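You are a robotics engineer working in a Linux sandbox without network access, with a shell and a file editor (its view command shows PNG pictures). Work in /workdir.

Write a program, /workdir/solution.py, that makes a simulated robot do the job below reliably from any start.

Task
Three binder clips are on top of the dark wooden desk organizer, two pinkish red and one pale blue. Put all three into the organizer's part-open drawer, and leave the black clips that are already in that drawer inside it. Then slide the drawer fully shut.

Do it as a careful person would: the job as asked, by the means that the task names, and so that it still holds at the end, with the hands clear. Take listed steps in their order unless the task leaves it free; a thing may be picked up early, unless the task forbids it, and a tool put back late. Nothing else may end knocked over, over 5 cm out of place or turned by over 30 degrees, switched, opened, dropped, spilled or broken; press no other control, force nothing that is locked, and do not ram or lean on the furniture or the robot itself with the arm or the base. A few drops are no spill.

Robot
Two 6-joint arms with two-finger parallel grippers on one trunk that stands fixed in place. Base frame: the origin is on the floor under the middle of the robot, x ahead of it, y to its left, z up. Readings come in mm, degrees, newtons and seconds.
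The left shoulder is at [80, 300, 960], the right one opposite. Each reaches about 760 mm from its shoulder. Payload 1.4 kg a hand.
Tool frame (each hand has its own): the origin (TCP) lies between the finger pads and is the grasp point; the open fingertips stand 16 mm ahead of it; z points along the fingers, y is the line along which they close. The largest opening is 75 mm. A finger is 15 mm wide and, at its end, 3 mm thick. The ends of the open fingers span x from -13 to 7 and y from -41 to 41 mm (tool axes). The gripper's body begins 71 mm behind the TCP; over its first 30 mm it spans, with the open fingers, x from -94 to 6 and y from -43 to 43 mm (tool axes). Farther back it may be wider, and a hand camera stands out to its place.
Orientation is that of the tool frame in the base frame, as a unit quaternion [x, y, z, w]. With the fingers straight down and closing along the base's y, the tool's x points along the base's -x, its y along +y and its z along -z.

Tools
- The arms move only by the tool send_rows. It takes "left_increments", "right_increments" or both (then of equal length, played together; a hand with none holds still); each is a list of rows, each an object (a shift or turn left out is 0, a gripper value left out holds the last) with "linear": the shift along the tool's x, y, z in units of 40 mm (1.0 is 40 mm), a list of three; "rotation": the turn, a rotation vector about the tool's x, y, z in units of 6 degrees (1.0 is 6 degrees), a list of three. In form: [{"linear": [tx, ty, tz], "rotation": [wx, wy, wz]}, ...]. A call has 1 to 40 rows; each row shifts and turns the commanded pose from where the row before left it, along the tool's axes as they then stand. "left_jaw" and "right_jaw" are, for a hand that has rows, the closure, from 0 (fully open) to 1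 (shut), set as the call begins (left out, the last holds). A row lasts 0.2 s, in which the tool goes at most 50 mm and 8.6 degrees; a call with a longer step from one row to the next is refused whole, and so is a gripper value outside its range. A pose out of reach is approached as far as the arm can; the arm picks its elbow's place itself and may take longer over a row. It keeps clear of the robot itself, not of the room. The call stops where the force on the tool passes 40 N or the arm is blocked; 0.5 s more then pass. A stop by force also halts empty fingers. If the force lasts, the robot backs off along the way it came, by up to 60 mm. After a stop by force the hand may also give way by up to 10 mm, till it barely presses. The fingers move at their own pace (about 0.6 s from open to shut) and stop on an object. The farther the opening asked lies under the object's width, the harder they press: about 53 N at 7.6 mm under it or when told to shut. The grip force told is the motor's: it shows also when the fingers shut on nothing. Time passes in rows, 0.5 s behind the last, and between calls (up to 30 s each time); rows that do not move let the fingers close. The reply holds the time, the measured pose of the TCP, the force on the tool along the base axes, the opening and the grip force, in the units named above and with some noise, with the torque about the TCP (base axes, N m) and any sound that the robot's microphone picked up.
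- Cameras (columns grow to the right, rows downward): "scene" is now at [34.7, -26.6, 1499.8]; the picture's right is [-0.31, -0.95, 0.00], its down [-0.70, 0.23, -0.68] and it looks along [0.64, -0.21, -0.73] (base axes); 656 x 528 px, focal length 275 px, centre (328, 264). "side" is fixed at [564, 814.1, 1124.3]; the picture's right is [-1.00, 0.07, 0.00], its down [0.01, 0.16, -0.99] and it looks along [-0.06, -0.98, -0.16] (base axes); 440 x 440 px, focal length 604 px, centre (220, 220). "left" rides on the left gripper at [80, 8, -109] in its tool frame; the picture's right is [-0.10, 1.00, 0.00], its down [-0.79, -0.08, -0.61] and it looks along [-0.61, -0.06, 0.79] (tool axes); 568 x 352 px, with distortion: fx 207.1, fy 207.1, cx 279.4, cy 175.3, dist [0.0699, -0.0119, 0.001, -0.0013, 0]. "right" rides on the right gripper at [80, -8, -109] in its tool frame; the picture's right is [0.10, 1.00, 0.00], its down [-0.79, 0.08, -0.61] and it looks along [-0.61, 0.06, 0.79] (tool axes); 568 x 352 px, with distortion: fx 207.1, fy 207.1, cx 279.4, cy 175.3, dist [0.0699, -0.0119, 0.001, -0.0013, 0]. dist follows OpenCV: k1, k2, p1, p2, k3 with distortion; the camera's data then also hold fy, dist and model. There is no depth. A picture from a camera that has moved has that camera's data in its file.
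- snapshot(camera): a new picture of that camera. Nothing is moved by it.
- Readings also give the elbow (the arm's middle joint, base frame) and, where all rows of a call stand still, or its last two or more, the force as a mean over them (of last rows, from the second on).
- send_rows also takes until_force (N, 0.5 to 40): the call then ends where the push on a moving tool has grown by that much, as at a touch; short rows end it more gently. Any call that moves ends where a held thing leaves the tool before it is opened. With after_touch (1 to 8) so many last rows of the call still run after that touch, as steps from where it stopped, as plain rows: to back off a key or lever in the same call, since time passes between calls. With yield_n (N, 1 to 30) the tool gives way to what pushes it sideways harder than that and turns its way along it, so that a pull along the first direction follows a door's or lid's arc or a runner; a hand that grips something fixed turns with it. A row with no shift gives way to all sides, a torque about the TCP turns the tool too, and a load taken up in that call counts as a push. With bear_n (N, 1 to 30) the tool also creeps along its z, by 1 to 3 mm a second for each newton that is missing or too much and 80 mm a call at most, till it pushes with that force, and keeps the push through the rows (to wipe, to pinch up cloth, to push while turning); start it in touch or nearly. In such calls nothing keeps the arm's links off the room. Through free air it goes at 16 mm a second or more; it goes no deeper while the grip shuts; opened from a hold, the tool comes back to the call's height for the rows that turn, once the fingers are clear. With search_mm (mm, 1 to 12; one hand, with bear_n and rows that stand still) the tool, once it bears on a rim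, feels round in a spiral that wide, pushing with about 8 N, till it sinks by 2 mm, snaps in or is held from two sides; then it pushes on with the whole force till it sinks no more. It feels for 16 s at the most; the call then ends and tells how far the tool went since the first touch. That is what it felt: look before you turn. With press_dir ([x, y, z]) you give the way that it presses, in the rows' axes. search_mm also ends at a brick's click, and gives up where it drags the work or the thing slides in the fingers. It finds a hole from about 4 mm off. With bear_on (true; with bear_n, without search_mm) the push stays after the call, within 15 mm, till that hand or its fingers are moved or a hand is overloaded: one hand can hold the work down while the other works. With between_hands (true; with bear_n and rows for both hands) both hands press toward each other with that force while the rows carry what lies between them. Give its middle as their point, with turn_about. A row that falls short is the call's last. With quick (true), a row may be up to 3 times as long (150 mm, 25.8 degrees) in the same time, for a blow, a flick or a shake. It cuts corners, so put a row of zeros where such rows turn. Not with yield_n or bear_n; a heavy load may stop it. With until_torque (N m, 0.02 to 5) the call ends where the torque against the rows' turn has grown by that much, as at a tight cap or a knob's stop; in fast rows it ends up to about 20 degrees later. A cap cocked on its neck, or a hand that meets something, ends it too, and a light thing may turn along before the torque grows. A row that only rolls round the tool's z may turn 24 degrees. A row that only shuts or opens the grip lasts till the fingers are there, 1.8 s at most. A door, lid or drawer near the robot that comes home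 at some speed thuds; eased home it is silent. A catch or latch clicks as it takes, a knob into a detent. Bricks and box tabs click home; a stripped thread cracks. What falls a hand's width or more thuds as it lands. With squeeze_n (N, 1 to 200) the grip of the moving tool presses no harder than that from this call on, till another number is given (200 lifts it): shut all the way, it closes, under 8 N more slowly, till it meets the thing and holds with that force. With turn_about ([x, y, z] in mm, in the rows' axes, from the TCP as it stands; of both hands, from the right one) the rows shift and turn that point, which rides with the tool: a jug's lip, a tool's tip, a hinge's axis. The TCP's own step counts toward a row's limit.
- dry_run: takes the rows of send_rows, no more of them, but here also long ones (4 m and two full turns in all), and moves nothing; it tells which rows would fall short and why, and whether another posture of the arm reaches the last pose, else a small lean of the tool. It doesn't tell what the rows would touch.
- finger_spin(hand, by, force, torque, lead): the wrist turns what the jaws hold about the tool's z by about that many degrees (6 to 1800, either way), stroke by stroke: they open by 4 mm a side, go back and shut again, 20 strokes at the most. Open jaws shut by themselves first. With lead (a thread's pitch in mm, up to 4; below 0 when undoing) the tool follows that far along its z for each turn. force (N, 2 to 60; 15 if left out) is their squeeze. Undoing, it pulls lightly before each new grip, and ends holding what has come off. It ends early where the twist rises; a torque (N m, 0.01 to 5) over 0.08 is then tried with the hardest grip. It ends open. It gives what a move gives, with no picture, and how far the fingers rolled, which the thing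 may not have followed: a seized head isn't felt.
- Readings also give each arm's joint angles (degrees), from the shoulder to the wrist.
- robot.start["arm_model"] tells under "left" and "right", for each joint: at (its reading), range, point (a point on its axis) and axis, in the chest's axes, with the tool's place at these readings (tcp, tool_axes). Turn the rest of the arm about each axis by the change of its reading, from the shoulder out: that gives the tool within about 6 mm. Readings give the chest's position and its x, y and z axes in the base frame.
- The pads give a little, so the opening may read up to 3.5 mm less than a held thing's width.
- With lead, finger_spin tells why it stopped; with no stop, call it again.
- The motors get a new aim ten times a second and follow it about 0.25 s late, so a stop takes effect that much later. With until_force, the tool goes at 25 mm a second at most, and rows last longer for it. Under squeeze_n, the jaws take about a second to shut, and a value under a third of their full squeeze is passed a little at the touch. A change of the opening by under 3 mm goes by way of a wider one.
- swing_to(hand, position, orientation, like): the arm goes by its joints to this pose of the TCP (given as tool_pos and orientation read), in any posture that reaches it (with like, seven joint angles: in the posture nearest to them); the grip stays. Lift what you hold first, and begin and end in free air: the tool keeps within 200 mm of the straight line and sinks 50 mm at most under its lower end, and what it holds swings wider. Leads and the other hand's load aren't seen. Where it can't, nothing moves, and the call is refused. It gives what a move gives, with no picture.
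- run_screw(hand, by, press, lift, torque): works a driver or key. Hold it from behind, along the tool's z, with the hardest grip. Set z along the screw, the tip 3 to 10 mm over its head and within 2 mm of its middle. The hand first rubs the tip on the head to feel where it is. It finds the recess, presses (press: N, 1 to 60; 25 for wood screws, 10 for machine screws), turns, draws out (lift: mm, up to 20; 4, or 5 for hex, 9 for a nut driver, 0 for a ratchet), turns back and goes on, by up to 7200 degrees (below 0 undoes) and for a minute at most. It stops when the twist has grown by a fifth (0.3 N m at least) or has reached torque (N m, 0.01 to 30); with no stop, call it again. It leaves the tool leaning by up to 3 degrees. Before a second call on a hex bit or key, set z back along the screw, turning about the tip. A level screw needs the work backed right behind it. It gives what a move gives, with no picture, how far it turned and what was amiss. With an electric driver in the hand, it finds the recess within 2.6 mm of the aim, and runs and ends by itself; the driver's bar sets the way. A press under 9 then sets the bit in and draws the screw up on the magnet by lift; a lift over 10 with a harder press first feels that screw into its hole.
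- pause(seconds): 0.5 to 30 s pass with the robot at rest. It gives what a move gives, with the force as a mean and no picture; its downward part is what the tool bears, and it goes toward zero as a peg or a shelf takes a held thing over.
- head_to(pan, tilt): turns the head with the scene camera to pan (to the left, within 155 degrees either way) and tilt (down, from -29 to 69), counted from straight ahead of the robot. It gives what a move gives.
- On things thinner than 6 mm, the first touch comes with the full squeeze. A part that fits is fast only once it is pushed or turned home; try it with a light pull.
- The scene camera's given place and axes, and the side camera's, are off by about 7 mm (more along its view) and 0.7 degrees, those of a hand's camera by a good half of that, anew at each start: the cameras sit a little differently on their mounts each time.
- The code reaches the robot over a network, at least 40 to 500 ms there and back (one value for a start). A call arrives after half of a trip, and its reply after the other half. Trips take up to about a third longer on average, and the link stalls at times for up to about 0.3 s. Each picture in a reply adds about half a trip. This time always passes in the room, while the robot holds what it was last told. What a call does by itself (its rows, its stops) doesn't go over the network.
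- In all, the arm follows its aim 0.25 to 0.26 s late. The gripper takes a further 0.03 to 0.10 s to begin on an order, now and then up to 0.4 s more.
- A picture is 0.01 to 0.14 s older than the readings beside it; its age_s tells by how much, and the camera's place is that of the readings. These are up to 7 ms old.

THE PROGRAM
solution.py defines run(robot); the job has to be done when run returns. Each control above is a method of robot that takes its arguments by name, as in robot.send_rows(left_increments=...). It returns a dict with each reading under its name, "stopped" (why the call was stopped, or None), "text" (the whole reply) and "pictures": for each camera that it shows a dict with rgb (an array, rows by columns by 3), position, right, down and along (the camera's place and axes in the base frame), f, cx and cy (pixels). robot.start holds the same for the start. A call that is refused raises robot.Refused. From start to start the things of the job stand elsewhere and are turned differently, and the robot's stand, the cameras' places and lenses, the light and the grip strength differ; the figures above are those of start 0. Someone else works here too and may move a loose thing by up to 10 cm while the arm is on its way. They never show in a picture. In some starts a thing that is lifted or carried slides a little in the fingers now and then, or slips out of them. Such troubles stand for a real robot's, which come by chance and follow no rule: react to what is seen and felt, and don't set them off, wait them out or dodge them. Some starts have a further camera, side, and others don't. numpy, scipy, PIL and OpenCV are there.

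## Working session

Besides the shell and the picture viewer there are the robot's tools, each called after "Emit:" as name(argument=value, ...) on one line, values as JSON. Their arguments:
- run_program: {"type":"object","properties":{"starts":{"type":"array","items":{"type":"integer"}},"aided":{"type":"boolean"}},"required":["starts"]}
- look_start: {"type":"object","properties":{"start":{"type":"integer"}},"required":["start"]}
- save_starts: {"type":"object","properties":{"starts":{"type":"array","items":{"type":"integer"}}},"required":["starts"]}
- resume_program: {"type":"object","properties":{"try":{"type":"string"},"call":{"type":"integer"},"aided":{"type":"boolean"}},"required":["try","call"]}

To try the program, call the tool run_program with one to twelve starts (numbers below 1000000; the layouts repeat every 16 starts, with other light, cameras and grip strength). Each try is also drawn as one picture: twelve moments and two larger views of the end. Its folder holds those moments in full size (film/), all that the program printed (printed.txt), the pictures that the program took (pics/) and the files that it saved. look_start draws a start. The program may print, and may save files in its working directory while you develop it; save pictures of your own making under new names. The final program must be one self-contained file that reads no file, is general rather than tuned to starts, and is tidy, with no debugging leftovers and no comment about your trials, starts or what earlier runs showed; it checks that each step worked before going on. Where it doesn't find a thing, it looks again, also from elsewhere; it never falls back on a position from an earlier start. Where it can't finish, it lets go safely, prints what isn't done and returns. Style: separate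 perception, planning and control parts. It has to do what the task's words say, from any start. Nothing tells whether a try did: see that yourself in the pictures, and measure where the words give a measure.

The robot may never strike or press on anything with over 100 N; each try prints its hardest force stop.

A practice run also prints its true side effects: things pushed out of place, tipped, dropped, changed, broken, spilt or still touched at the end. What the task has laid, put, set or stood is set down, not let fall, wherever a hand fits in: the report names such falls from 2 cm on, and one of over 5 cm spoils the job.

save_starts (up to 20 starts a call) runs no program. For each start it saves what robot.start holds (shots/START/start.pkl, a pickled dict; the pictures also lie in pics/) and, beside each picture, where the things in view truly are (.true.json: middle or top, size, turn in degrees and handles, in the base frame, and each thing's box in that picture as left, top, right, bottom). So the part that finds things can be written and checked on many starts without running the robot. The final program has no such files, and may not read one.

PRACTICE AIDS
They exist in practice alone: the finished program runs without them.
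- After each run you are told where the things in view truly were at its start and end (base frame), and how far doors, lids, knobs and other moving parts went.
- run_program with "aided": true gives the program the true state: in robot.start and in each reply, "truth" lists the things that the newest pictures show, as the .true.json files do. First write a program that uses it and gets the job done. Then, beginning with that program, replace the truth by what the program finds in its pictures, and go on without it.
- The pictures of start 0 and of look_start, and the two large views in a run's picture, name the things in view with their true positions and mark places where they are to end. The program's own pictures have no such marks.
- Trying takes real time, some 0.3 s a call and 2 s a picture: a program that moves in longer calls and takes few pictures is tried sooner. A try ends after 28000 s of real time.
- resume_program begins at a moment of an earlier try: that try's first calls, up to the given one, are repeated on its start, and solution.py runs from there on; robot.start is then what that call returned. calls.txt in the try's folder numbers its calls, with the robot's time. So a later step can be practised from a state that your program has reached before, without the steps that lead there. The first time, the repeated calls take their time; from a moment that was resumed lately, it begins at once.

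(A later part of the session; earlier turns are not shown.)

```bash
cd /workdir && ls -la . src dev && wc -l src/*.py && cat mk.sh
```

```text
.:
total 128
drwxr-xr-x  9 agent agent  4096 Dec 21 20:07 .
drwxr-xr-x 22 root  root   4096 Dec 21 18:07 ..
drwxr-xr-x  2 agent agent  4096 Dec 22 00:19 dev
-rw-r--r--  1 agent agent   114 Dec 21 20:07 mk.sh
drwxr-xr-x  2 agent agent  4096 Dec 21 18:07 pics
drwxr-xr-x 62 agent agent  4096 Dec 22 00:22 runs
drwxr-xr-x 18 agent agent  4096 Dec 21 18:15 shots
-rw-r--r--  1 agent agent 89801 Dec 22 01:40 solution.py
drwxr-xr-x  2 agent agent  4096 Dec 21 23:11 src
drwxr-xr-x  3 agent agent  4096 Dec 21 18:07 start0
drwxr-xr-x  2 agent agent  4096 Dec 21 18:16 v

dev:
total 124
drwxr-xr-x 2 agent agent 4096 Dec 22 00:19 .
drwxr-xr-x 9 agent agent 4096 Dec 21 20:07 ..
-rw-r--r-- 1 agent agent 3357 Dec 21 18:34 anchor.py
-rw-r--r-- 1 agent agent 1789 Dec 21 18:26 base.py
-rw-r--r-- 1 agent agent 1553 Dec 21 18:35 calfit.py
-rw-r--r-- 1 agent agent 1804 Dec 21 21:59 det.py
-rw-r--r-- 1 agent agent 1296 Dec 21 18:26 e1.py
-rw-r--r-- 1 agent agent 1317 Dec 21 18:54 e2.py
-rw-r--r-- 1 agent agent  729 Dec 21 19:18 e3.py
-rw-r--r-- 1 agent agent 2316 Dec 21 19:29 e4.py
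-rw-r--r-- 1 agent agent  476 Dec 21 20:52 errs.py
-rw-r--r-- 1 agent agent 1080 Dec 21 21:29 held.py
-rw-r--r-- 1 agent agent  511 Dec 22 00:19 inject.py
-rw-r--r-- 1 agent agent 2604 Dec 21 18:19 kin.py
-rw-r--r-- 1 agent agent  821 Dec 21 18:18 kin0.py
-rw-r--r-- 1 agent agent  961 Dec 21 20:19 lag.py
-rw-r--r-- 1 agent agent 3421 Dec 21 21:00 lib.py
-rw-r--r-- 1 agent agent 2427 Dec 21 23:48 locev.py
-rw-r--r-- 1 agent agent 5579 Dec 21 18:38 m0.py
-rw-r--r-- 1 agent agent  795 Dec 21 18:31 mont.py
-rw-r--r-- 1 agent agent  644 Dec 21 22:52 multi.py
-rw-r--r-- 1 agent agent 2518 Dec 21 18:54 ph.py
-rw-r--r-- 1 agent agent 2373 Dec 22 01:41 plans.py
-rw-r--r-- 1 agent agent 1423 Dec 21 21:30 replay.py
-rw-r--r-- 1 agent agent 5422 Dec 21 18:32 sfm.py
-rw-r--r-- 1 agent agent  378 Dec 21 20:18 show.py
-rw-r--r-- 1 agent agent 4221 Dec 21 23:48 spy.py
-rw-r--r-- 1 agent agent  323 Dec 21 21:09 sub.py

src:
total 108
drwxr-xr-x 2 agent agent  4096 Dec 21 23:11 .
drwxr-xr-x 9 agent agent  4096 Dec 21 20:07 ..
-rw-r--r-- 1 agent agent  7415 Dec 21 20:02 a_geometry.py
-rw-r--r-- 1 agent agent  6639 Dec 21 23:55 b_models.py
-rw-r--r-- 1 agent agent  3532 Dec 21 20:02 b_zlinkage.py
-rw-r--r-- 1 agent agent 11993 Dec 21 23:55 c_vision.py
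-rw-r--r-- 1 agent agent  7638 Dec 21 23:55 d_sight.py
-rw-r--r-- 1 agent agent 18172 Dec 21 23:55 e_things.py
-rw-r--r-- 1 agent agent 17562 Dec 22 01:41 f_planning.py
-rw-r--r-- 1 agent agent  7283 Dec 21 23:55 g_control.py
-rw-r--r-- 1 agent agent 10134 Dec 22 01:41 h_job.py
  179 src/a_geometry.py
  142 src/b_models.py
   65 src/b_zlinkage.py
  248 src/c_vision.py
  144 src/d_sight.py
  332 src/e_things.py
  333 src/f_planning.py
  161 src/g_control.py
  233 src/h_job.py
 1837 total
cd /workdir; cat src/*.py dev/spy.py > solution.py; python3 -c "import ast;ast.parse(open('solution.py').read())"
```

```bash
cd /workdir && cat src/a_geometry.py src/b_models.py src/b_zlinkage.py
```

```text
"""Put the three coloured binder clips into the desk organizer's drawer and shut it.

Lengths are in mm and angles in degrees. Unless a name says otherwise, places are given in the
organizer's frame: origin in the middle of its top, x toward its back, y to the left, z up.
"""
import itertools
from dataclasses import dataclass, replace

import cv2
import numpy as np
from scipy.ndimage import map_coordinates
from scipy.optimize import minimize
from scipy.spatial import ConvexHull
from scipy.spatial.transform import Rotation


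# ======================================================================================
# Geometry
# ======================================================================================

UP = np.array([0.0, 0.0, 1.0])


class Trouble(Exception):
    """A step did not work."""


def unit(v):
    return v / np.maximum(np.linalg.norm(v, axis=-1, keepdims=True), 1e-9)


def wrap(angle, period=360.0):
    return (angle + period / 2) % period - period / 2


def turn(vector):
    """The rotation matrix of a rotation vector."""
    return Rotation.from_rotvec(np.array(vector, float), degrees=True).as_matrix()


def turn_vector(matrix):
    return Rotation.from_matrix(matrix).as_rotvec(degrees=True)


def grid(*axes):
    return np.stack(np.meshgrid(*axes, indexing="ij"), -1).reshape(-1, len(axes)).astype(float)


def steps(low, high, step):
    return np.arange(low, high + step / 2, step, dtype=float)


class Pose:
    """A rigid placement, or a row of them: p is the origin, the columns of R are the axes."""

    def __init__(self, p=(0, 0, 0), R=np.eye(3)):
        self.p, self.R = np.array(p, float), np.array(R, float)

    @classmethod
    def row(cls, poses):
        """One row of all the poses and rows of poses."""
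        return cls(np.concatenate([pose.p.reshape(-1, 3) for pose in poses]),
                   np.concatenate([pose.R.reshape(-1, 3, 3) for pose in poses]))

    def __getitem__(self, which):
        return Pose(self.p[which], self.R[which])

    def __len__(self):
        return len(self.p)

    def __call__(self, points):
        """The points carried by the pose, or by each pose of the row."""
        origin = self.p if self.p.ndim == 1 else self.p[:, None]
        return np.asarray(points, float) @ np.swapaxes(self.R, -1, -2) + origin

    def __matmul__(self, other):
        return Pose(self.p + (self.R @ other.p[..., None])[..., 0], self.R @ other.R)

    def inverse(self):
        return Pose(R=np.swapaxes(self.R, -1, -2)) @ Pose(-self.p)

    def shifted(self, shift):
        return Pose(self.p + shift, self.R)

    def nudged(self, twist):
        """Shifted by twist[:3] and turned about its own origin by twist[3:]."""
        return Pose(self.p + twist[..., :3], turn(twist[..., 3:]) @ self.R)

    def twist_to(self, other):
        return np.concatenate([other.p - self.p, turn_vector(other.R @ np.swapaxes(self.R, -1, -2))], -1)

    def way_to(self, other):
        """The length of the move to the other pose, with 5 mm counted for a degree."""
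        twist = self.twist_to(other)
        return np.maximum(np.linalg.norm(twist[..., :3], axis=-1), 5 * np.linalg.norm(twist[..., 3:], axis=-1))

    def path_to(self, other, stride):
        """A straight row of poses up to the other one, at most the stride apart."""
        count = int(self.way_to(other) / stride) + 1
        return self.nudged(np.arange(1, count + 1)[:, None] / count * self.twist_to(other))


def tool_axes(heading, tilt):
    """The tool pointing down, with its fingers tilted toward the heading."""
    angles = np.stack(np.broadcast_arrays(heading, -np.asarray(tilt, float)), -1)
    return Rotation.from_euler("ZY", angles, degrees=True).as_matrix() * [-1, 1, -1]


class Solid:
    """A convex body of one material, whose edges may be rounded."""

    def __init__(self, corners, material, radius=0.0, part="body"):
        self.corners, self.material = np.array(corners, float), material
        self.radius, self.part = radius, part
        hull = ConvexHull(self.corners)
        self.planes = np.unique(hull.equations.round(6) + 0.0, axis=0)
        on = np.abs(self.corners @ self.planes[:, :3].T + self.planes[:, 3]) < 1e-2
        self.edges = np.array([(*np.flatnonzero(on[:, a] & on[:, b]), a, b)
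                               for a, b in itertools.combinations(range(len(self.planes)), 2)
                               if (on[:, a] & on[:, b]).sum() == 2])

    @classmethod
    def box(cls, x, y, z, material, radius=0.0, part="body"):
        sides = [(min(side) + radius, max(side) - radius) for side in (x, y, z)]
        return cls(grid(*sides), material, radius, part)

    def placed(self, pose):
        other = object.__new__(Solid)
        other.__dict__.update(self.__dict__)
        normals = self.planes[:, :3] @ pose.R.T
        other.corners = pose(self.corners)
        other.planes = np.c_[normals, self.planes[:, 3] - normals @ pose.p]
        return other

    def gap(self, points):
        """About how far the points lie outside of it; below 0 inside."""
        beyond = points @ self.planes[:, :3].T + self.planes[:, 3]
        deepest = beyond.max(-1)
        return np.where(deepest > 0, np.linalg.norm(np.maximum(beyond, 0), axis=-1), deepest) - self.radius

    def edge_points(self, spacing):
        ends = self.corners[self.edges[:, :2]]
        return np.vstack([np.linspace(a, b, int(np.linalg.norm(b - a) / spacing) + 2) for a, b in ends])

    def hit(self, eye, rays):
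        """How far each ray from the eye goes till it meets the body (inf if it never does)."""
        height = eye @ self.planes[:, :3].T + self.planes[:, 3] - 0.7 * self.radius
        slope = rays @ self.planes[:, :3].T
        reach = -height / np.where(np.abs(slope) < 1e-9, 1e-9, slope)
        enter = np.where(slope < -1e-9, reach, -np.inf).max(1)
        leave = np.where(slope >= -1e-9, reach, np.inf).min(1)
        return np.where((enter < leave) & (enter > 0), enter, np.inf)

    def outline(self, eye, spacing):
        """Points on the silhouette seen from the eye, with the outward direction at each.

        The spacing is an angle in radians."""
        facing = self.planes[:, :3] @ eye + self.planes[:, 3] > 0
        points, outward = [np.zeros((0, 3))], [np.zeros((0, 3))]
        for i, j, a, b in self.edges[facing[self.edges[:, 2]] != facing[self.edges[:, 3]]]:
            start, along = self.corners[i], self.corners[j] - self.corners[i]
            fine = start + np.linspace(0, 1, 41)[:, None] * along
            arc = np.r_[0, np.cumsum(np.linalg.norm(np.diff(unit(fine - eye), axis=0), axis=1))]
            count = int(round(arc[-1] / spacing))
            if count:
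                share = np.interp((np.arange(count) + 0.5) / count * arc[-1], arc, np.linspace(0, 1, 41))
                normal = unit(np.cross(along, start - eye))
                normal *= np.sign(normal @ (start - self.corners.mean(0)))
                points.append(start + share[:, None] * along + self.radius * normal)
                outward.append(np.tile(normal, (count, 1)))
        return np.vstack(points), np.vstack(outward)


def first_hit(solids, eye, rays):
    """For each ray the index of the solid that it meets first (-1 for none) and the distance."""
    reach = np.array([solid.hit(eye, rays) for solid in solids])
    return np.where(np.isfinite(reach.min(0)), reach.argmin(0), -1), reach.min(0)


# ======================================================================================
# Models: the shapes of the organizer, the clips and the hand
# ======================================================================================

COLOURS = {"dark": (55, 33, 28), "front": (105, 38, 18), "inner": (70, 36, 9), "desk": (170, 125, 70),
           "black": (22, 16, 10), "label": (220, 190, 140), "behind": (160, 110, 55), "grey": (75, 65, 58),
           "pale": (135, 85, 50)}

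TOP_X, TOP_Y = 95.0, 317.5
DESK_Z = -90.0
FRONT_X, FRONT_Z = -89.5, (-79.5, -13.0)
DRAWER_Y, DRAWER_HALF = -150.0, 128.5
DRAWER_X = (-69.0, 70.0)
FLOOR_Z, WALL_Z = -74.0, -29.0
DRAWER_TRAVEL = 110.0


def drawer_front(y, part):
    return [Solid.box((FRONT_X, FRONT_X + 13.5), (y - 141, y + 141), FRONT_Z, "front", 3.5, part),
            Solid.box((FRONT_X - 0.8, FRONT_X + 1), (y - 23, y + 23), (-39.5, -21.5), "black", 0, part),
            Solid.box((FRONT_X - 1.1, FRONT_X), (y - 17.2, y + 17.2), (-36, -26), "label", 0, part),
            Solid.box((-102.3, FRONT_X + 3), (y - 5.3, y + 5.3), (-59.5, -42), "black", 2.5, part)]


def organizer_solids():
    """The organizer on its desk; the parts "drawer" and "face" (its front) are given as they lie when it is shut."""
    left, right = DRAWER_Y + DRAWER_HALF, DRAWER_Y - DRAWER_HALF
    length, low = (FRONT_X + 13, DRAWER_X[1] + 6), FLOOR_Z - 5
    return [Solid.box((-TOP_X, TOP_X), (-TOP_Y, TOP_Y), (-12.5, 0), "dark", 3.9),
            Solid.box((-91.5, 91.5), (TOP_Y - 12, TOP_Y), (-2, 6.3), "dark", 3.5),
            Solid.box((-91.5, 91.5), (-TOP_Y, 12 - TOP_Y), (-2, 6.3), "dark", 3.5),
            Solid.box((-85, 85), (-6, 305), (DESK_Z, -9), "dark"),
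            Solid.box((-85, 85), (-305, -294), (DESK_Z, -9), "dark"),
            Solid.box((-85, 85), (-305, 0), (DESK_Z, -81), "dark"),
            Solid.box((75, 85), (-305, 0), (DESK_Z, -9), "inner"),
            *drawer_front(-DRAWER_Y, "body"),
            *drawer_front(DRAWER_Y, "face"),
            Solid.box(length, (left, left + 6), (low, WALL_Z), "inner", 0, "drawer"),
            Solid.box(length, (right - 6, right), (low, WALL_Z), "inner", 0, "drawer"),
            Solid.box((length[0], DRAWER_X[0]), (right, left), (low, WALL_Z), "inner", 0, "face"),
            Solid.box(length, (right, left), (low, FLOOR_Z), "inner", 0, "drawer"),
            Solid.box((DRAWER_X[1], DRAWER_X[1] + 6), (right, left), (low, WALL_Z), "pale", 0, "drawer"),
            Solid.box((-165, 400), (-330, 900), (DESK_Z - 30, DESK_Z), "desk")]


ORGANIZER = organizer_solids()
# What stands behind the organizer and at its right end is left alone.
OUT_OF_BOUNDS = [Solid.box((130, 400), (-700, 700), (DESK_Z, 450), "behind"),
                 Solid.box((-165, 130), (-700, -TOP_Y - 8), (DESK_Z, 50), "behind")]


@dataclass(eq=False)
class Kind:
    """A kind of loose thing. Its frame has the origin under its middle when it stands upright."""
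    colour: str
    count: int
    size: tuple
    corners: np.ndarray
    wires: np.ndarray
    rests: list

    def box(self):
        length, width, height = self.size
        return Solid.box((-length / 2, length / 2), (-width / 2, width / 2), (0, height), "grey", 2.0, "loose")

    def hull_points(self):
        return Solid(np.vstack([self.corners, self.wires.reshape(-1, 3)]), "grey").edge_points(8)


def clip_kind(colour, count, length):
    """A binder clip: a prism with two wire handles, which rests upright, on a side or on an end."""
    corners = [(x, y, z) for x in (-length / 2, length / 2) for y, z in ((-10.75, 0), (10.75, 0), (0, 18.8))]
    handle = np.array([(-0.25 * length, 2.5, 16), (-6, 9.5, 35.5), (6, 9.5, 35.5), (0.25 * length, 2.5, 16)])
    wires = [handle[k:k + 2] * [1, side, 1] for side in (-1, 1) for k in range(3)]
    rests = [Pose(), Pose((0, 7, 10.75), turn((92, 0, 0))), Pose((-7, 0, length / 2), turn((0, 90, 0)))]
    return Kind(colour, count, (length, 21.5, 36), np.array(corners), np.array(wires), rests)


RED, BLUE, BLACK = clip_kind("red", 2, 41), clip_kind("blue", 1, 32), clip_kind("black", 6, 32)
CASE = Kind("grey", 1, (165, 62, 40),
            np.vstack([grid((-82.5 + a, 82.5 - a), (-31 + b, 31 - b), (c, 40 - c))
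                       for a, b, c in ((0, 13, 10), (13, 0, 10), (4, 4, 10), (13, 13, 0))]),
            np.zeros((0, 2, 3)), [Pose()])
COLOURED = (RED, BLUE)
ON_TOP = (CASE, *COLOURED)
EVERYTHING = (*ON_TOP, BLACK)


@dataclass(eq=False)
class Thing:
    """A loose thing where it is believed to be, give or take the doubt. It is expected where it
    was put, and anywhere on the top."""
    kind: Kind
    pose: Pose
    doubt: float = 3.0
    expected: bool = True

    @property
    def middle(self):
        return self.pose((0, 0, 0.3 * self.kind.size[2]))

    @property
    def level(self):
        return self.pose(np.vstack([self.kind.corners, self.kind.wires.reshape(-1, 3)]))[:, 2].min()

    def solid(self):
        return self.kind.box().placed(self.pose)


OPEN_GAP = 75.0
# Sections through a finger in the tool's frame: z, far x, near x, thickness.
FINGER = np.array([(16, -7.0, 5.2, 2.7), (-14, -29, 7.5, 5.9), (-35, -46, 8, 13.2), (-45, -64, 8, 17),
                   (-53, -90, 8, 21), (-68, -90, 8, 25)])
PAD_GIVE = 0.6


def finger_solids(gap, stretches):
    """Both fingers from their tips on, so many stretches between sections."""
    return [Solid([(x, side * (gap / 2 + PAD_GIVE + y), z) for z, far, near, thickness in FINGER[k:k + 2]
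                   for x in (far, near) for y in (0, thickness)], "grey", part="hand")
            for side in (-1, 1) for k in range(stretches)]


def hand_solids(gap):
    """The hand in the tool's frame, without its camera."""
    return finger_solids(gap, len(FINGER) - 1) + [
        Solid.box((-94, 8), (-43, 43), (-86, -60), "grey", part="hand"),
        Solid.box((-94, -15), (-29, 29), (-190, -86), "grey", part="hand")]


def hand_points(gap, camera):
    """Points all over the hand and its camera, whose pose is given, in the tool's frame."""
    fine = finger_solids(gap, 2)
    coarse = hand_solids(gap) + [Solid.box((-135, 0), (-40, 40), (-200, -120), "grey"),
                                 Solid.box((0, 85), (-20, 20), (-150, -122), "grey")]
    points = np.vstack([solid.edge_points(6) for solid in fine] + [solid.edge_points(24) for solid in coarse]
                       + [camera(Solid.box((-15, 15), (-15, 15), (-28, 2), "grey").edge_points(11))])
    return points[np.unique(np.rint(points / 3), axis=0, return_index=True)[1]]


def finger_tips(gap):
    return grid(FINGER[0, 1:3], (-gap / 2 - 2, gap / 2 + 2), FINGER[:1, 0])
class Linkage:
    """An arm's links, for tool poses in the given frame."""

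    UPPER, FORE, FORE_BEND, WRIST, SHOULDER_OUT = 264.0, 252.2, 13.8, 74.0, 20.0
    TOOL = np.array([44.0, 0.0, 166.3])
    LOW = np.array([-120.0, -80, 14, -85, 8, -113])
    HIGH = np.array([120.0, 112, 168, 85, 172, 113])

    def __init__(self, start, side, frame):
        points = np.array(start["arm_model"][side]["point"])
        chest = Pose(start["chest position"], np.array(start["chest axes"]).T)
        self.root = frame.inverse() @ chest @ Pose((*points[0, :2], points[1, 2]))

    def solve(self, pose):
        """Joint angles, the stretch left in the arm, and the joints' points and axes."""
        tool = self.root.inverse() @ pose
        wrist, x, z = tool.p - tool.R @ self.TOOL, tool.R[..., 0], tool.R[..., 2]
        out = unit(wrist * [1, 1, 0])
        across = np.cross(UP, out)
        pitch = np.arctan2((z * out).sum(-1), -z[..., 2])[..., None]
        link, ahead = np.sin(pitch) * out - np.cos(pitch) * UP, np.cos(pitch) * out + np.sin(pitch) * UP
        shoulder, knuckle = self.SHOULDER_OUT * out, wrist - self.WRIST * link
        span = np.linalg.norm(knuckle - shoulder, axis=-1)

        def corner(a, b, opposite):
            return np.arccos(np.clip((a * a + b * b - opposite ** 2) / (2 * a * b), -1, 1))

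        rise = np.arctan2(knuckle[..., 2], ((knuckle - shoulder) * out).sum(-1)) + corner(self.UPPER, span, self.FORE)
        elbow = shoulder + self.UPPER * (np.cos(rise)[..., None] * out + np.sin(rise)[..., None] * UP)
        lean = 90 - np.degrees(rise)
        bend = np.degrees(corner(self.UPPER, self.FORE, span)) - self.FORE_BEND
        joints = np.stack([np.degrees(np.arctan2(out[..., 1], out[..., 0])), lean, 180 - bend,
                           bend - lean - np.degrees(pitch[..., 0]),
                           np.degrees(np.arccos(np.clip((z * across).sum(-1), -1, 1))),
                           np.degrees(np.arctan2((x * np.cross(ahead, z)).sum(-1), -(x * ahead).sum(-1)))], -1)
        points = np.stack([0 * out, shoulder, elbow, knuckle, wrist, wrist], -2)
        axes = np.stack([0 * out + UP, across, across, across, -ahead, z], -2)
        return joints, self.UPPER + self.FORE - span, self.root(points), axes @ self.root.R.T

    def joints(self, pose):
        return self.solve(pose)[0]

    def pose(self, joints):
        """The tool's pose at the joint angles."""
        swivel, lean, elbow, nod, wag, roll = np.moveaxis(np.radians(joints), -1, 0)[..., None]
        out = np.cos(swivel) * [1, 0, 0] + np.sin(swivel) * [0, 1, 0]

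        def toward(from_up):
            return np.sin(from_up) * out + np.cos(from_up) * UP

        link, ahead = toward(lean + elbow + nod), toward(lean + elbow + nod - np.pi / 2)
        wrist = (self.SHOULDER_OUT * out + self.UPPER * toward(lean) + self.WRIST * link
                 + self.FORE * toward(lean + elbow - np.radians(self.FORE_BEND)))
        z = np.cos(wag) * np.cross(UP, out) + np.sin(wag) * link
        x = np.sin(roll) * np.cross(ahead, z) - np.cos(roll) * ahead
        return self.root @ Pose(wrist, np.stack([x, np.cross(z, x), z], -1)) @ Pose(self.TOOL)

    def spare(self, pose):
        """How much room is left to the nearest limit, in mm of stretch or degrees of a joint."""
        joints, stretch, _, _ = self.solve(pose)
        inside = np.minimum(joints - self.LOW, self.HIGH - joints)
        inside[..., 2] = self.HIGH[2] - joints[..., 2]
        return np.minimum(stretch, 2 * inside.min(-1))
```

```bash
cd /workdir && cat src/c_vision.py src/d_sight.py
```

```text
# ======================================================================================
# Perception: fitting the models' outlines to pictures
# ======================================================================================

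TINT_AXES = np.array([[0.33, 0.33, 0.33], [1.0, -1.0, 0.0], [0.4, 0.4, -0.8]], np.float32)


class View:
    """A picture with its lens; stated is the camera's place as the robot reads it (base frame)."""

    def __init__(self, picture):
        self.rgb = np.asarray(picture["rgb"], np.float32)
        self.size = np.array(self.rgb.shape[1::-1])
        self.focal = np.array([picture["f"], picture.get("fy", picture["f"])], float)
        self.centre = np.array([picture["cx"], picture["cy"]], float) - 0.5
        self.dist = np.array(picture.get("dist", np.zeros(5)), float)
        u, _, v = np.linalg.svd(np.array([picture[axis] for axis in ("right", "down", "along")]).T)
        self.stated = Pose(picture["position"], u @ v)
        self.tint = self.blurred(0.7)
        self.free = np.ones(self.rgb.shape[:2], np.uint8)
        self.pose = None

    def blurred(self, sigma):
        return cv2.GaussianBlur(self.rgb, (0, 0), sigma) @ TINT_AXES.T

    def likeness(self, colour, shaded=False):
        return likeness(cv2.GaussianBlur(self.rgb, (0, 0), 0.7), colour, shaded) * self.free

    def project(self, points):
        """Pixels of points given in the camera's frame."""
        flat = np.clip(points[..., :2] / np.maximum(points[..., 2:], 1.0), -1.8, 1.8)
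        x, y = flat[..., 0], flat[..., 1]
        r2 = x * x + y * y
        k1, k2, p1, p2 = self.dist[:4]
        grow = 1 + k1 * r2 + k2 * r2 * r2
        return np.stack([x * grow + 2 * p1 * x * y + p2 * (r2 + 2 * x * x),
                         y * grow + 2 * p2 * x * y + p1 * (r2 + 2 * y * y)], -1) * self.focal + self.centre

    def rays(self, pixels):
        """Directions through the pixels, in the organizer's frame."""
        flat = cv2.undistortPoints(((pixels - self.centre) / self.focal).reshape(-1, 1, 2).astype(float),
                                   np.eye(3), self.dist).reshape(-1, 2)
        return unit(np.c_[flat, np.ones(len(flat))]) @ self.pose.R.T

    def pixels(self, points):
        """Pixels of points given in the organizer's frame."""
        return self.project(self.pose.inverse()(points))

    def shows(self, pixels, border=2):
        """Which pixels lie in the picture and aren't covered."""
        inside = ((pixels >= border) & (pixels <= self.size - 1 - border)).all(-1)
        return inside & (self.nearest(self.free, pixels) > 0)

    def nearest(self, image, pixels):
        at = np.clip(np.rint(pixels).astype(int), 0, self.size - 1)
        return image[at[..., 1], at[..., 0]]

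    def sample(self, image, pixels):
        where = [pixels[..., 1], pixels[..., 0]]
        return np.stack([map_coordinates(image[..., c], where, order=1, mode="nearest") for c in range(3)], -1)

    def silhouette(self, solids):
        """The mask of solids given in the camera's frame."""
        mask = np.zeros(self.rgb.shape[:2], np.uint8)
        for solid in solids:
            ends = solid.corners[solid.edges[:, :2]]
            points = np.linspace(ends[:, 0], ends[:, 1], 7).reshape(-1, 3)
            points = points[points[:, 2] > 5]
            if len(points) > 2:
                cv2.fillConvexPoly(mask, cv2.convexHull(np.rint(self.project(points) * 8).astype(np.int32)), 1, shift=3)
        return mask

    def cover(self, solids, margin):
        """Takes what the solids (camera's frame) hide out of use."""
        grown = cv2.dilate(self.silhouette(solids), np.ones((2 * margin + 1,) * 2, np.uint8))
        self.free &= 1 - grown


@dataclass
class Marks:
    """Points on a model's visible outline, with the change of tint that is to be seen there (0 for any)."""
    parts: np.ndarray
    points: np.ndarray
    pixels: np.ndarray
    normals: np.ndarray
    contrast: np.ndarray

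    def __getitem__(self, keep):
        return Marks(*(values[keep] for values in vars(self).values()))

    def __len__(self):
        return len(self.parts)

    def carried(self, poses):
        """The points in the camera's frame when the parts stand at the poses."""
        points = np.zeros_like(self.points)
        for part, pose in poses.items():
            points[self.parts == part] = pose(self.points[self.parts == part])
        return points


def outline_marks(view, solids, poses, spacing=4.5, only=None):
    """The marks of the solids whose parts stand at the poses (camera's frame)."""
    eye = np.zeros(3)
    placed = [solid.placed(poses[solid.part]) for solid in solids]
    pieces = [(k, *solid.outline(eye, spacing / view.focal[0])) for k, solid in enumerate(placed)
              if solid.material != "desk" and (only is None or solid.part in only)]
    owner = np.concatenate([np.full(len(points), k) for k, points, _ in pieces])
    points, outward = (np.vstack([piece[k] for piece in pieces]) for k in (1, 2))
    distance = np.linalg.norm(points, axis=1)
    aside = outward * (distance[:, None] * 1.6 / view.focal[0] + 0.5)
    inner, _ = first_hit(placed, eye, unit(points - aside))
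    outer, _ = first_hit(placed, eye, unit(points + aside))
    _, beyond = first_hit(placed, eye, unit(points + 0.4 * aside))
    colours = np.array([COLOURS[solid.material] for solid in placed] + [COLOURS["behind"]], float)
    contrast = (colours[outer] - colours[owner]) @ TINT_AXES.T
    pixels = view.project(points)
    along = unit(view.project(points + 0.1 * unit(np.cross(outward, points))) - pixels)
    normals = along[:, ::-1] * [1, -1]
    normals *= np.sign(((view.project(points + 0.1 * outward) - pixels) * normals).sum(1))[:, None]
    parts = np.array([solid.part for solid in solids])[owner]
    for part, pose in poses.items():
        points[parts == part] = pose.inverse()(points[parts == part])
    against_clutter = (outer < 0) & (parts == "body") & (points[:, 1] < -30)
    keep = (inner == owner) & (beyond > 0.97 * distance - 3) & contrast.any(1) & ~against_clutter
    contrast[parts == "loose"] = 0
    return Marks(parts, points, pixels, normals, unit(contrast))[keep & (distance > 25)]


def edge_strengths(view, marks, offsets):
    """The change of tint across each mark at each offset (a quarter pixel apart) along its normal."""
    wide = np.r_[offsets[0] - np.arange(4, 0, -1) / 4, offsets, offsets[-1] + np.arange(1, 5) / 4]
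    sideways = np.array([-1.5, 0, 1.5])[:, None] * (marks.normals[:, ::-1] * [1, -1])[:, None, None]
    spots = marks.pixels[:, None, None] + wide[:, None, None] * marks.normals[:, None, None] + sideways
    profile = view.sample(view.tint, spots).mean(2)
    return profile[:, 8:] - profile[:, :-8]


def edge_offsets(view, marks, reach):
    """How far along its normal the picture has each mark's edge, and whether it has one."""
    offsets = steps(-reach, reach, 0.25)
    change = edge_strengths(view, marks, offsets)
    strength, size = np.einsum("nsc,nc->ns", change, marks.contrast), np.linalg.norm(change, axis=2)
    strength = np.where(marks.contrast.any(1)[:, None], strength * (strength > 0.45 * size), size)
    peaks = np.zeros_like(strength)
    middle = strength[:, 1:-1]
    peaks[:, 1:-1] = middle * (middle >= strength[:, :-2]) * (middle > strength[:, 2:])
    best = (np.sqrt(peaks) * (1 - 0.5 * (offsets / reach) ** 2)).argmax(1)
    return offsets[best], peaks[np.arange(len(best)), best] > 5


@dataclass
class Fit:
    x: np.ndarray
    cov: np.ndarray
    marks: Marks
    matched: np.ndarray

    def count(self, part):
        return (self.marks.parts == part).sum()

    def support(self, part=None):
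        """The share of the marks (of one part) that lie on an edge."""
        hits = self.matched if part is None else self.matched[self.marks.parts == part]
        return hits.sum() / max(len(hits), 12)


def fit_outline(view, solids, place, mean, cov, x=None, reaches=(6, 4, 2.5, 2), **marking):
    """Refines the numbers x for which place(x) gives the parts' poses in the camera's frame."""
    x = np.array(mean if x is None else x, float)
    prior = np.linalg.inv(cov)
    for reach in reaches:
        marks = outline_marks(view, solids, place(x), **marking)
        marks = marks[view.shows(marks.pixels, 4)]
        if not len(marks):
            return Fit(x, cov, marks, np.zeros(0, bool))
        offsets, found = edge_offsets(view, marks, reach)
        slopes = np.array([((view.project(marks.carried(place(x + nudge))) - marks.pixels) * marks.normals).sum(1)
                           for nudge in 0.01 * np.eye(len(x))]).T / 0.01
        change = np.zeros(len(x))
        for scale in reach * np.array([1, 0.6, 0.4, 0.3, 0.3, 0.3]):
            weights = found / (1 + ((offsets - slopes @ change) / scale) ** 2) ** 2 / 1.2 ** 2
            information = slopes.T @ (slopes * weights[:, None]) + prior
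            change = np.linalg.solve(information, slopes.T @ (weights * offsets) + prior @ (mean - x))
        x = x + change
    return Fit(x, np.linalg.inv(information), marks, found & (np.abs(offsets - slopes @ change) < 1.0))


def best_placements(view, marks, rotations, shifts, blur, count):
    """Indices of the placements of the marks (camera's frame) under which they best meet edges."""
    tint, scores, middles = view.blurred(blur), [], []
    for k in range(0, len(shifts), 2000):
        pixels = view.project(marks.points @ rotations[k:k + 2000].transpose(0, 2, 1) + shifts[k:k + 2000, None])
        across = 1.5 * blur * marks.normals
        change = view.nearest(tint, pixels + across) - view.nearest(tint, pixels - across)
        strength = np.tanh((change * marks.contrast).sum(-1) / 25)
        scores.append((strength * view.shows(pixels)).sum(1))
        middles.append(pixels[:, ::max(1, len(marks) // 8)])
    scores, middles, best = np.concatenate(scores), np.concatenate(middles), []
    for _ in range(count):
        best.append(scores.argmax())
        scores[np.abs(middles - middles[best[-1]]).max((1, 2)) < 3 * blur] = -np.inf
    return best


def slid(opening):
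    return Pose((-opening, 0, 0))


def organizer_parts(body, opening):
    return {"body": body, "loose": body, "drawer": body @ slid(opening), "face": body @ slid(opening)}


def find_opening(view, body):
    """How far the drawer stands open, roughly, when the organizer is at body in the camera's frame."""
    def score(opening):
        marks = outline_marks(view, ORGANIZER, organizer_parts(body, opening), only=["face"])
        marks = marks[view.shows(marks.pixels)]
        return edge_offsets(view, marks, 2)[1].mean() if len(marks) > 15 else 0.0
    return max(steps(0, DRAWER_TRAVEL, 5), key=score)


def find_organizer(view):
    """Searches a picture of the head camera; gives the organizer's pose (base frame), the drawer's
    opening and the fit's support."""
    camera = view.stated.inverse()

    def pose(x):
        return Pose(x[:3], turn(UP * x[3]))

    def place(x):
        return organizer_parts(camera @ pose(x).nudged(np.r_[0, 0, 0, x[5:], 0]), x[4])

    marks = outline_marks(view, ORGANIZER, place(np.array([700, 0, 850, 0, 50, 0, 0.0])), 3, only=["body"])
    guesses = grid(steps(480, 940, 9), steps(-400, 400, 14), (790, 840, 890), steps(-20, 20, 4))
    rotations = camera.R @ Rotation.from_euler("z", guesses[:, 3], degrees=True).as_matrix()
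    spread = np.diag(np.array([40, 40, 40, 5, 15, 0.7, 0.7]) ** 2.0)
    fits = []
    for k in best_placements(view, marks[::3], rotations, camera(guesses[:, :3]), 1.8, 5):
        x = np.r_[guesses[k], 50, 0, 0]
        x = fit_outline(view, ORGANIZER, place, x, spread, reaches=(5, 4, 3, 2), spacing=2.5, only=["body"]).x
        x[4] = find_opening(view, place(x)["body"])
        fits.append(fit_outline(view, ORGANIZER, place, x, spread, reaches=(3, 2, 2), spacing=2.5))
    best = max(fits, key=Fit.support)
    view.pose = place(best.x)["body"].inverse()
    return pose(best.x), best.x[4], best.support()


# ======================================================================================
# Perception: where a hand truly is
# ======================================================================================

def find_fingers(views, stated):
    """The tool's pose in its camera's frame, from pictures of the open fingers."""
    fingers = finger_solids(OPEN_GAP, 3)
    marks = outline_marks(views[0], fingers, {"hand": stated}, 2.5)
    marks = marks[marks.points[:, 2] > FINGER[2, 0]]
    shifts = grid(steps(-10, 10, 1), steps(-10, 10, 1), steps(-18, 18, 1.5))
    pixels = views[0].project(stated(marks.points) + shifts[:, None])
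    score = 0
    for view in views:
        tint = view.blurred(1.0)
        change = view.nearest(tint, pixels + 1.5 * marks.normals) - view.nearest(tint, pixels - 1.5 * marks.normals)
        score = score + np.tanh(np.linalg.norm(change, axis=-1) / 30).mean(1)
    twist = np.r_[shifts[score.argmax()], 0, 0, 0]
    prior = np.diag(1 / np.array([4, 4, 6, 0.4, 0.4, 0.4]) ** 2)
    offsets = steps(-2, 2, 0.25)
    for _ in range(3):
        marks.pixels = views[0].project(stated.nudged(twist)(marks.points))
        strength = sum(np.sqrt(np.linalg.norm(edge_strengths(view, marks, offsets), axis=2)) for view in views)
        misses = offsets[strength.argmax(1)]
        slopes = np.array([((views[0].project(stated.nudged(twist + nudge)(marks.points)) - marks.pixels)
                            * marks.normals).sum(1) for nudge in 0.01 * np.eye(6)]).T / 0.01
        weights = (np.abs(misses) < 2) / (1 + misses ** 2)
        twist += np.linalg.solve(slopes.T @ (slopes * weights[:, None]) + prior,
                                 slopes.T @ (weights * misses) - prior @ twist)
    return stated.nudged(twist)


class Calibration:
    """How an arm's true pose differs from its readings, as a Kalman filter over its pictures.

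    The state holds offsets of the six joints, a twist of the arm's root, a twist of the tool,
    and a passing twist for play in the joints, which fades as the arm moves on."""

    SPREAD = np.array([1.0, 2, 2.5, 4, 4, 4, 14, 14, 16, 1, 1, 1, 6, 6, 6, 0.5, 0.5, 0.5,
                       1.5, 3, 2, 0.3, 0.25, 0.3])
    FADING = 70.0

    def __init__(self, linkage):
        self.linkage = linkage
        self.state = np.zeros(len(self.SPREAD))
        self.cov = np.diag(self.SPREAD ** 2)
        self.anchor = None

    def kept(self, read):
        """The share of each number of the state that holds at the pose."""
        shares = np.ones((*read.p.shape[:-1], len(self.state)))
        if self.anchor is not None:
            way = self.anchor.twist_to(read) * [1, 1, 1, 3, 3, 3]
            shares[..., -6:] = np.exp(-np.linalg.norm(way, axis=-1, keepdims=True) / self.FADING)
        return shares

    def effects(self, read):
        """The twist of the tool for each number of the state."""
        _, _, points, axes = self.linkage.solve(read)
        own, place = np.swapaxes(read.R, -1, -2), read.p[..., None, :]
        rad, none, each = np.pi / 180, 0 * own, 0 * own + np.eye(3)
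        return np.swapaxes(np.block([[rad * np.cross(axes, place - points), axes],
                                     [each, none], [rad * np.cross(each, place), each],
                                     [own, none], [none, own], [each, none], [none, each]]), -1, -2)

    def true(self, read):
        return read.nudged((self.effects(read) @ (self.kept(read) * self.state)[..., None])[..., 0])

    def reading(self, true, rounds=4):
        """What the arm reads when it truly is at the pose."""
        read = true
        for _ in range(rounds):
            read = read.nudged(self.true(read).twist_to(true))
        return read

    def move_to(self, read):
        shares = self.kept(read) * np.r_[np.ones(len(self.state) - 6), np.full(6, 0.9)]
        self.state = shares * self.state
        self.cov = np.outer(shares, shares) * self.cov + np.diag((1 - shares ** 2) * self.SPREAD ** 2)
        self.anchor = read

    def doubt(self, read):
        """The standard deviation of the tool's place."""
        effects = self.effects(read)[:3]
        return float(np.sqrt(np.linalg.eigvalsh(effects @ self.cov @ effects.T)[-1]))


class Locator:
    """Fits the organizer to a hand camera's picture. A fit's numbers are the calibration's state
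    and the drawer's opening."""

    PARTS = ("body", "drawer", "face")

    def __init__(self, view, read, calibration, in_camera, scene):
        self.view, self.read, self.calibration, self.in_camera = view, read, calibration, in_camera
        self.solids = ORGANIZER + scene.screens()
        self.effects = calibration.effects(read)
        self.cov = np.diag(np.r_[0 * calibration.state, scene.opening_doubt ** 2])
        self.cov[:-1, :-1] = calibration.cov

    def place(self, x):
        return organizer_parts(self.in_camera @ self.read.nudged(self.effects @ x[:-1]).inverse(), x[-1])

    def refine(self, x, reaches):
        mean = np.r_[self.calibration.state, x[-1]]
        return fit_outline(self.view, self.solids, self.place, mean, self.cov, x, reaches, only=self.PARTS)

    def merit(self, fit):
        """The evidence for the fit, less what speaks against such a change of the calibration."""
        change = fit.x[:-1] - self.calibration.state
        return 0.3 * (fit.matched.sum() - 0.5 * len(fit.marks)) - 0.5 * change @ np.linalg.solve(self.calibration.cov, change)

    def hunt(self, x, moves, blur, count):
        """The numbers for those of the moves (camera's frame) that best bring the model from x onto edges."""
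        view, poses = self.view, self.place(x)
        marks = outline_marks(view, self.solids, poses, only=self.PARTS)
        marks = replace(marks, points=marks.carried(poses))
        marks = marks[(np.abs(marks.pixels - view.centre) < view.size / 2 + 30).all(1)]
        spread = self.calibration.cov @ self.effects.T
        gain = spread @ np.linalg.inv(self.effects @ spread)
        for k in best_placements(view, marks, moves.R, moves.p, blur, count) if len(marks) else []:
            tool = (moves[k] @ poses["body"]).inverse() @ self.in_camera
            yield x + np.r_[gain @ (self.read.twist_to(tool) - self.effects @ x[:-1]), 0]

    def fit(self, opening, lost):
        """The best fit near what the calibration gives; if that is lost, the camera's turn is searched too."""
        x = np.r_[self.calibration.state, opening]
        fits = [self.refine(x, (6, 4, 2.5, 2))]
        if lost:
            turns = turn(grid(steps(-11, 11, 1), steps(-11, 11, 1), steps(-10.5, 10.5, 1.5)))
            fits += [self.refine(start, (9, 7, 6, 4, 3, 2, 2)) for start in self.hunt(x, Pose(0 * turns[:, 0], turns), 2.0, 5)]
        x = max(fits, key=self.merit).x
        body = self.place(x)["body"]
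        shifts = Pose().nudged(grid(steps(-6, 6, 3), steps(-18, 18, 2), steps(-6, 6, 3), [0], [0], (-1.5, 0, 1.5)))
        fits += [self.refine(np.r_[start[:-1], opening], (3, 2.5, 2, 2))
                 for start in self.hunt(x, body @ shifts @ body.inverse(), 1.2, 3)]
        return self.with_drawer_found(max(fits, key=self.merit))

    def with_drawer_found(self, fit):
        """The fit, or a better one with another opening if the drawer's face isn't where it was taken to be."""
        if fit.count("face") < 15 or fit.support("face") > 0.5:
            return fit
        self.cov[-1, -1] = 4 ** 2
        other = self.refine(np.r_[fit.x[:-1], find_opening(self.view, self.place(fit.x)["body"])], (6, 4, 2.5, 2))
        return other if other.count("face") > 25 and min(other.support("face"), other.support()) > 0.6 else fit
```

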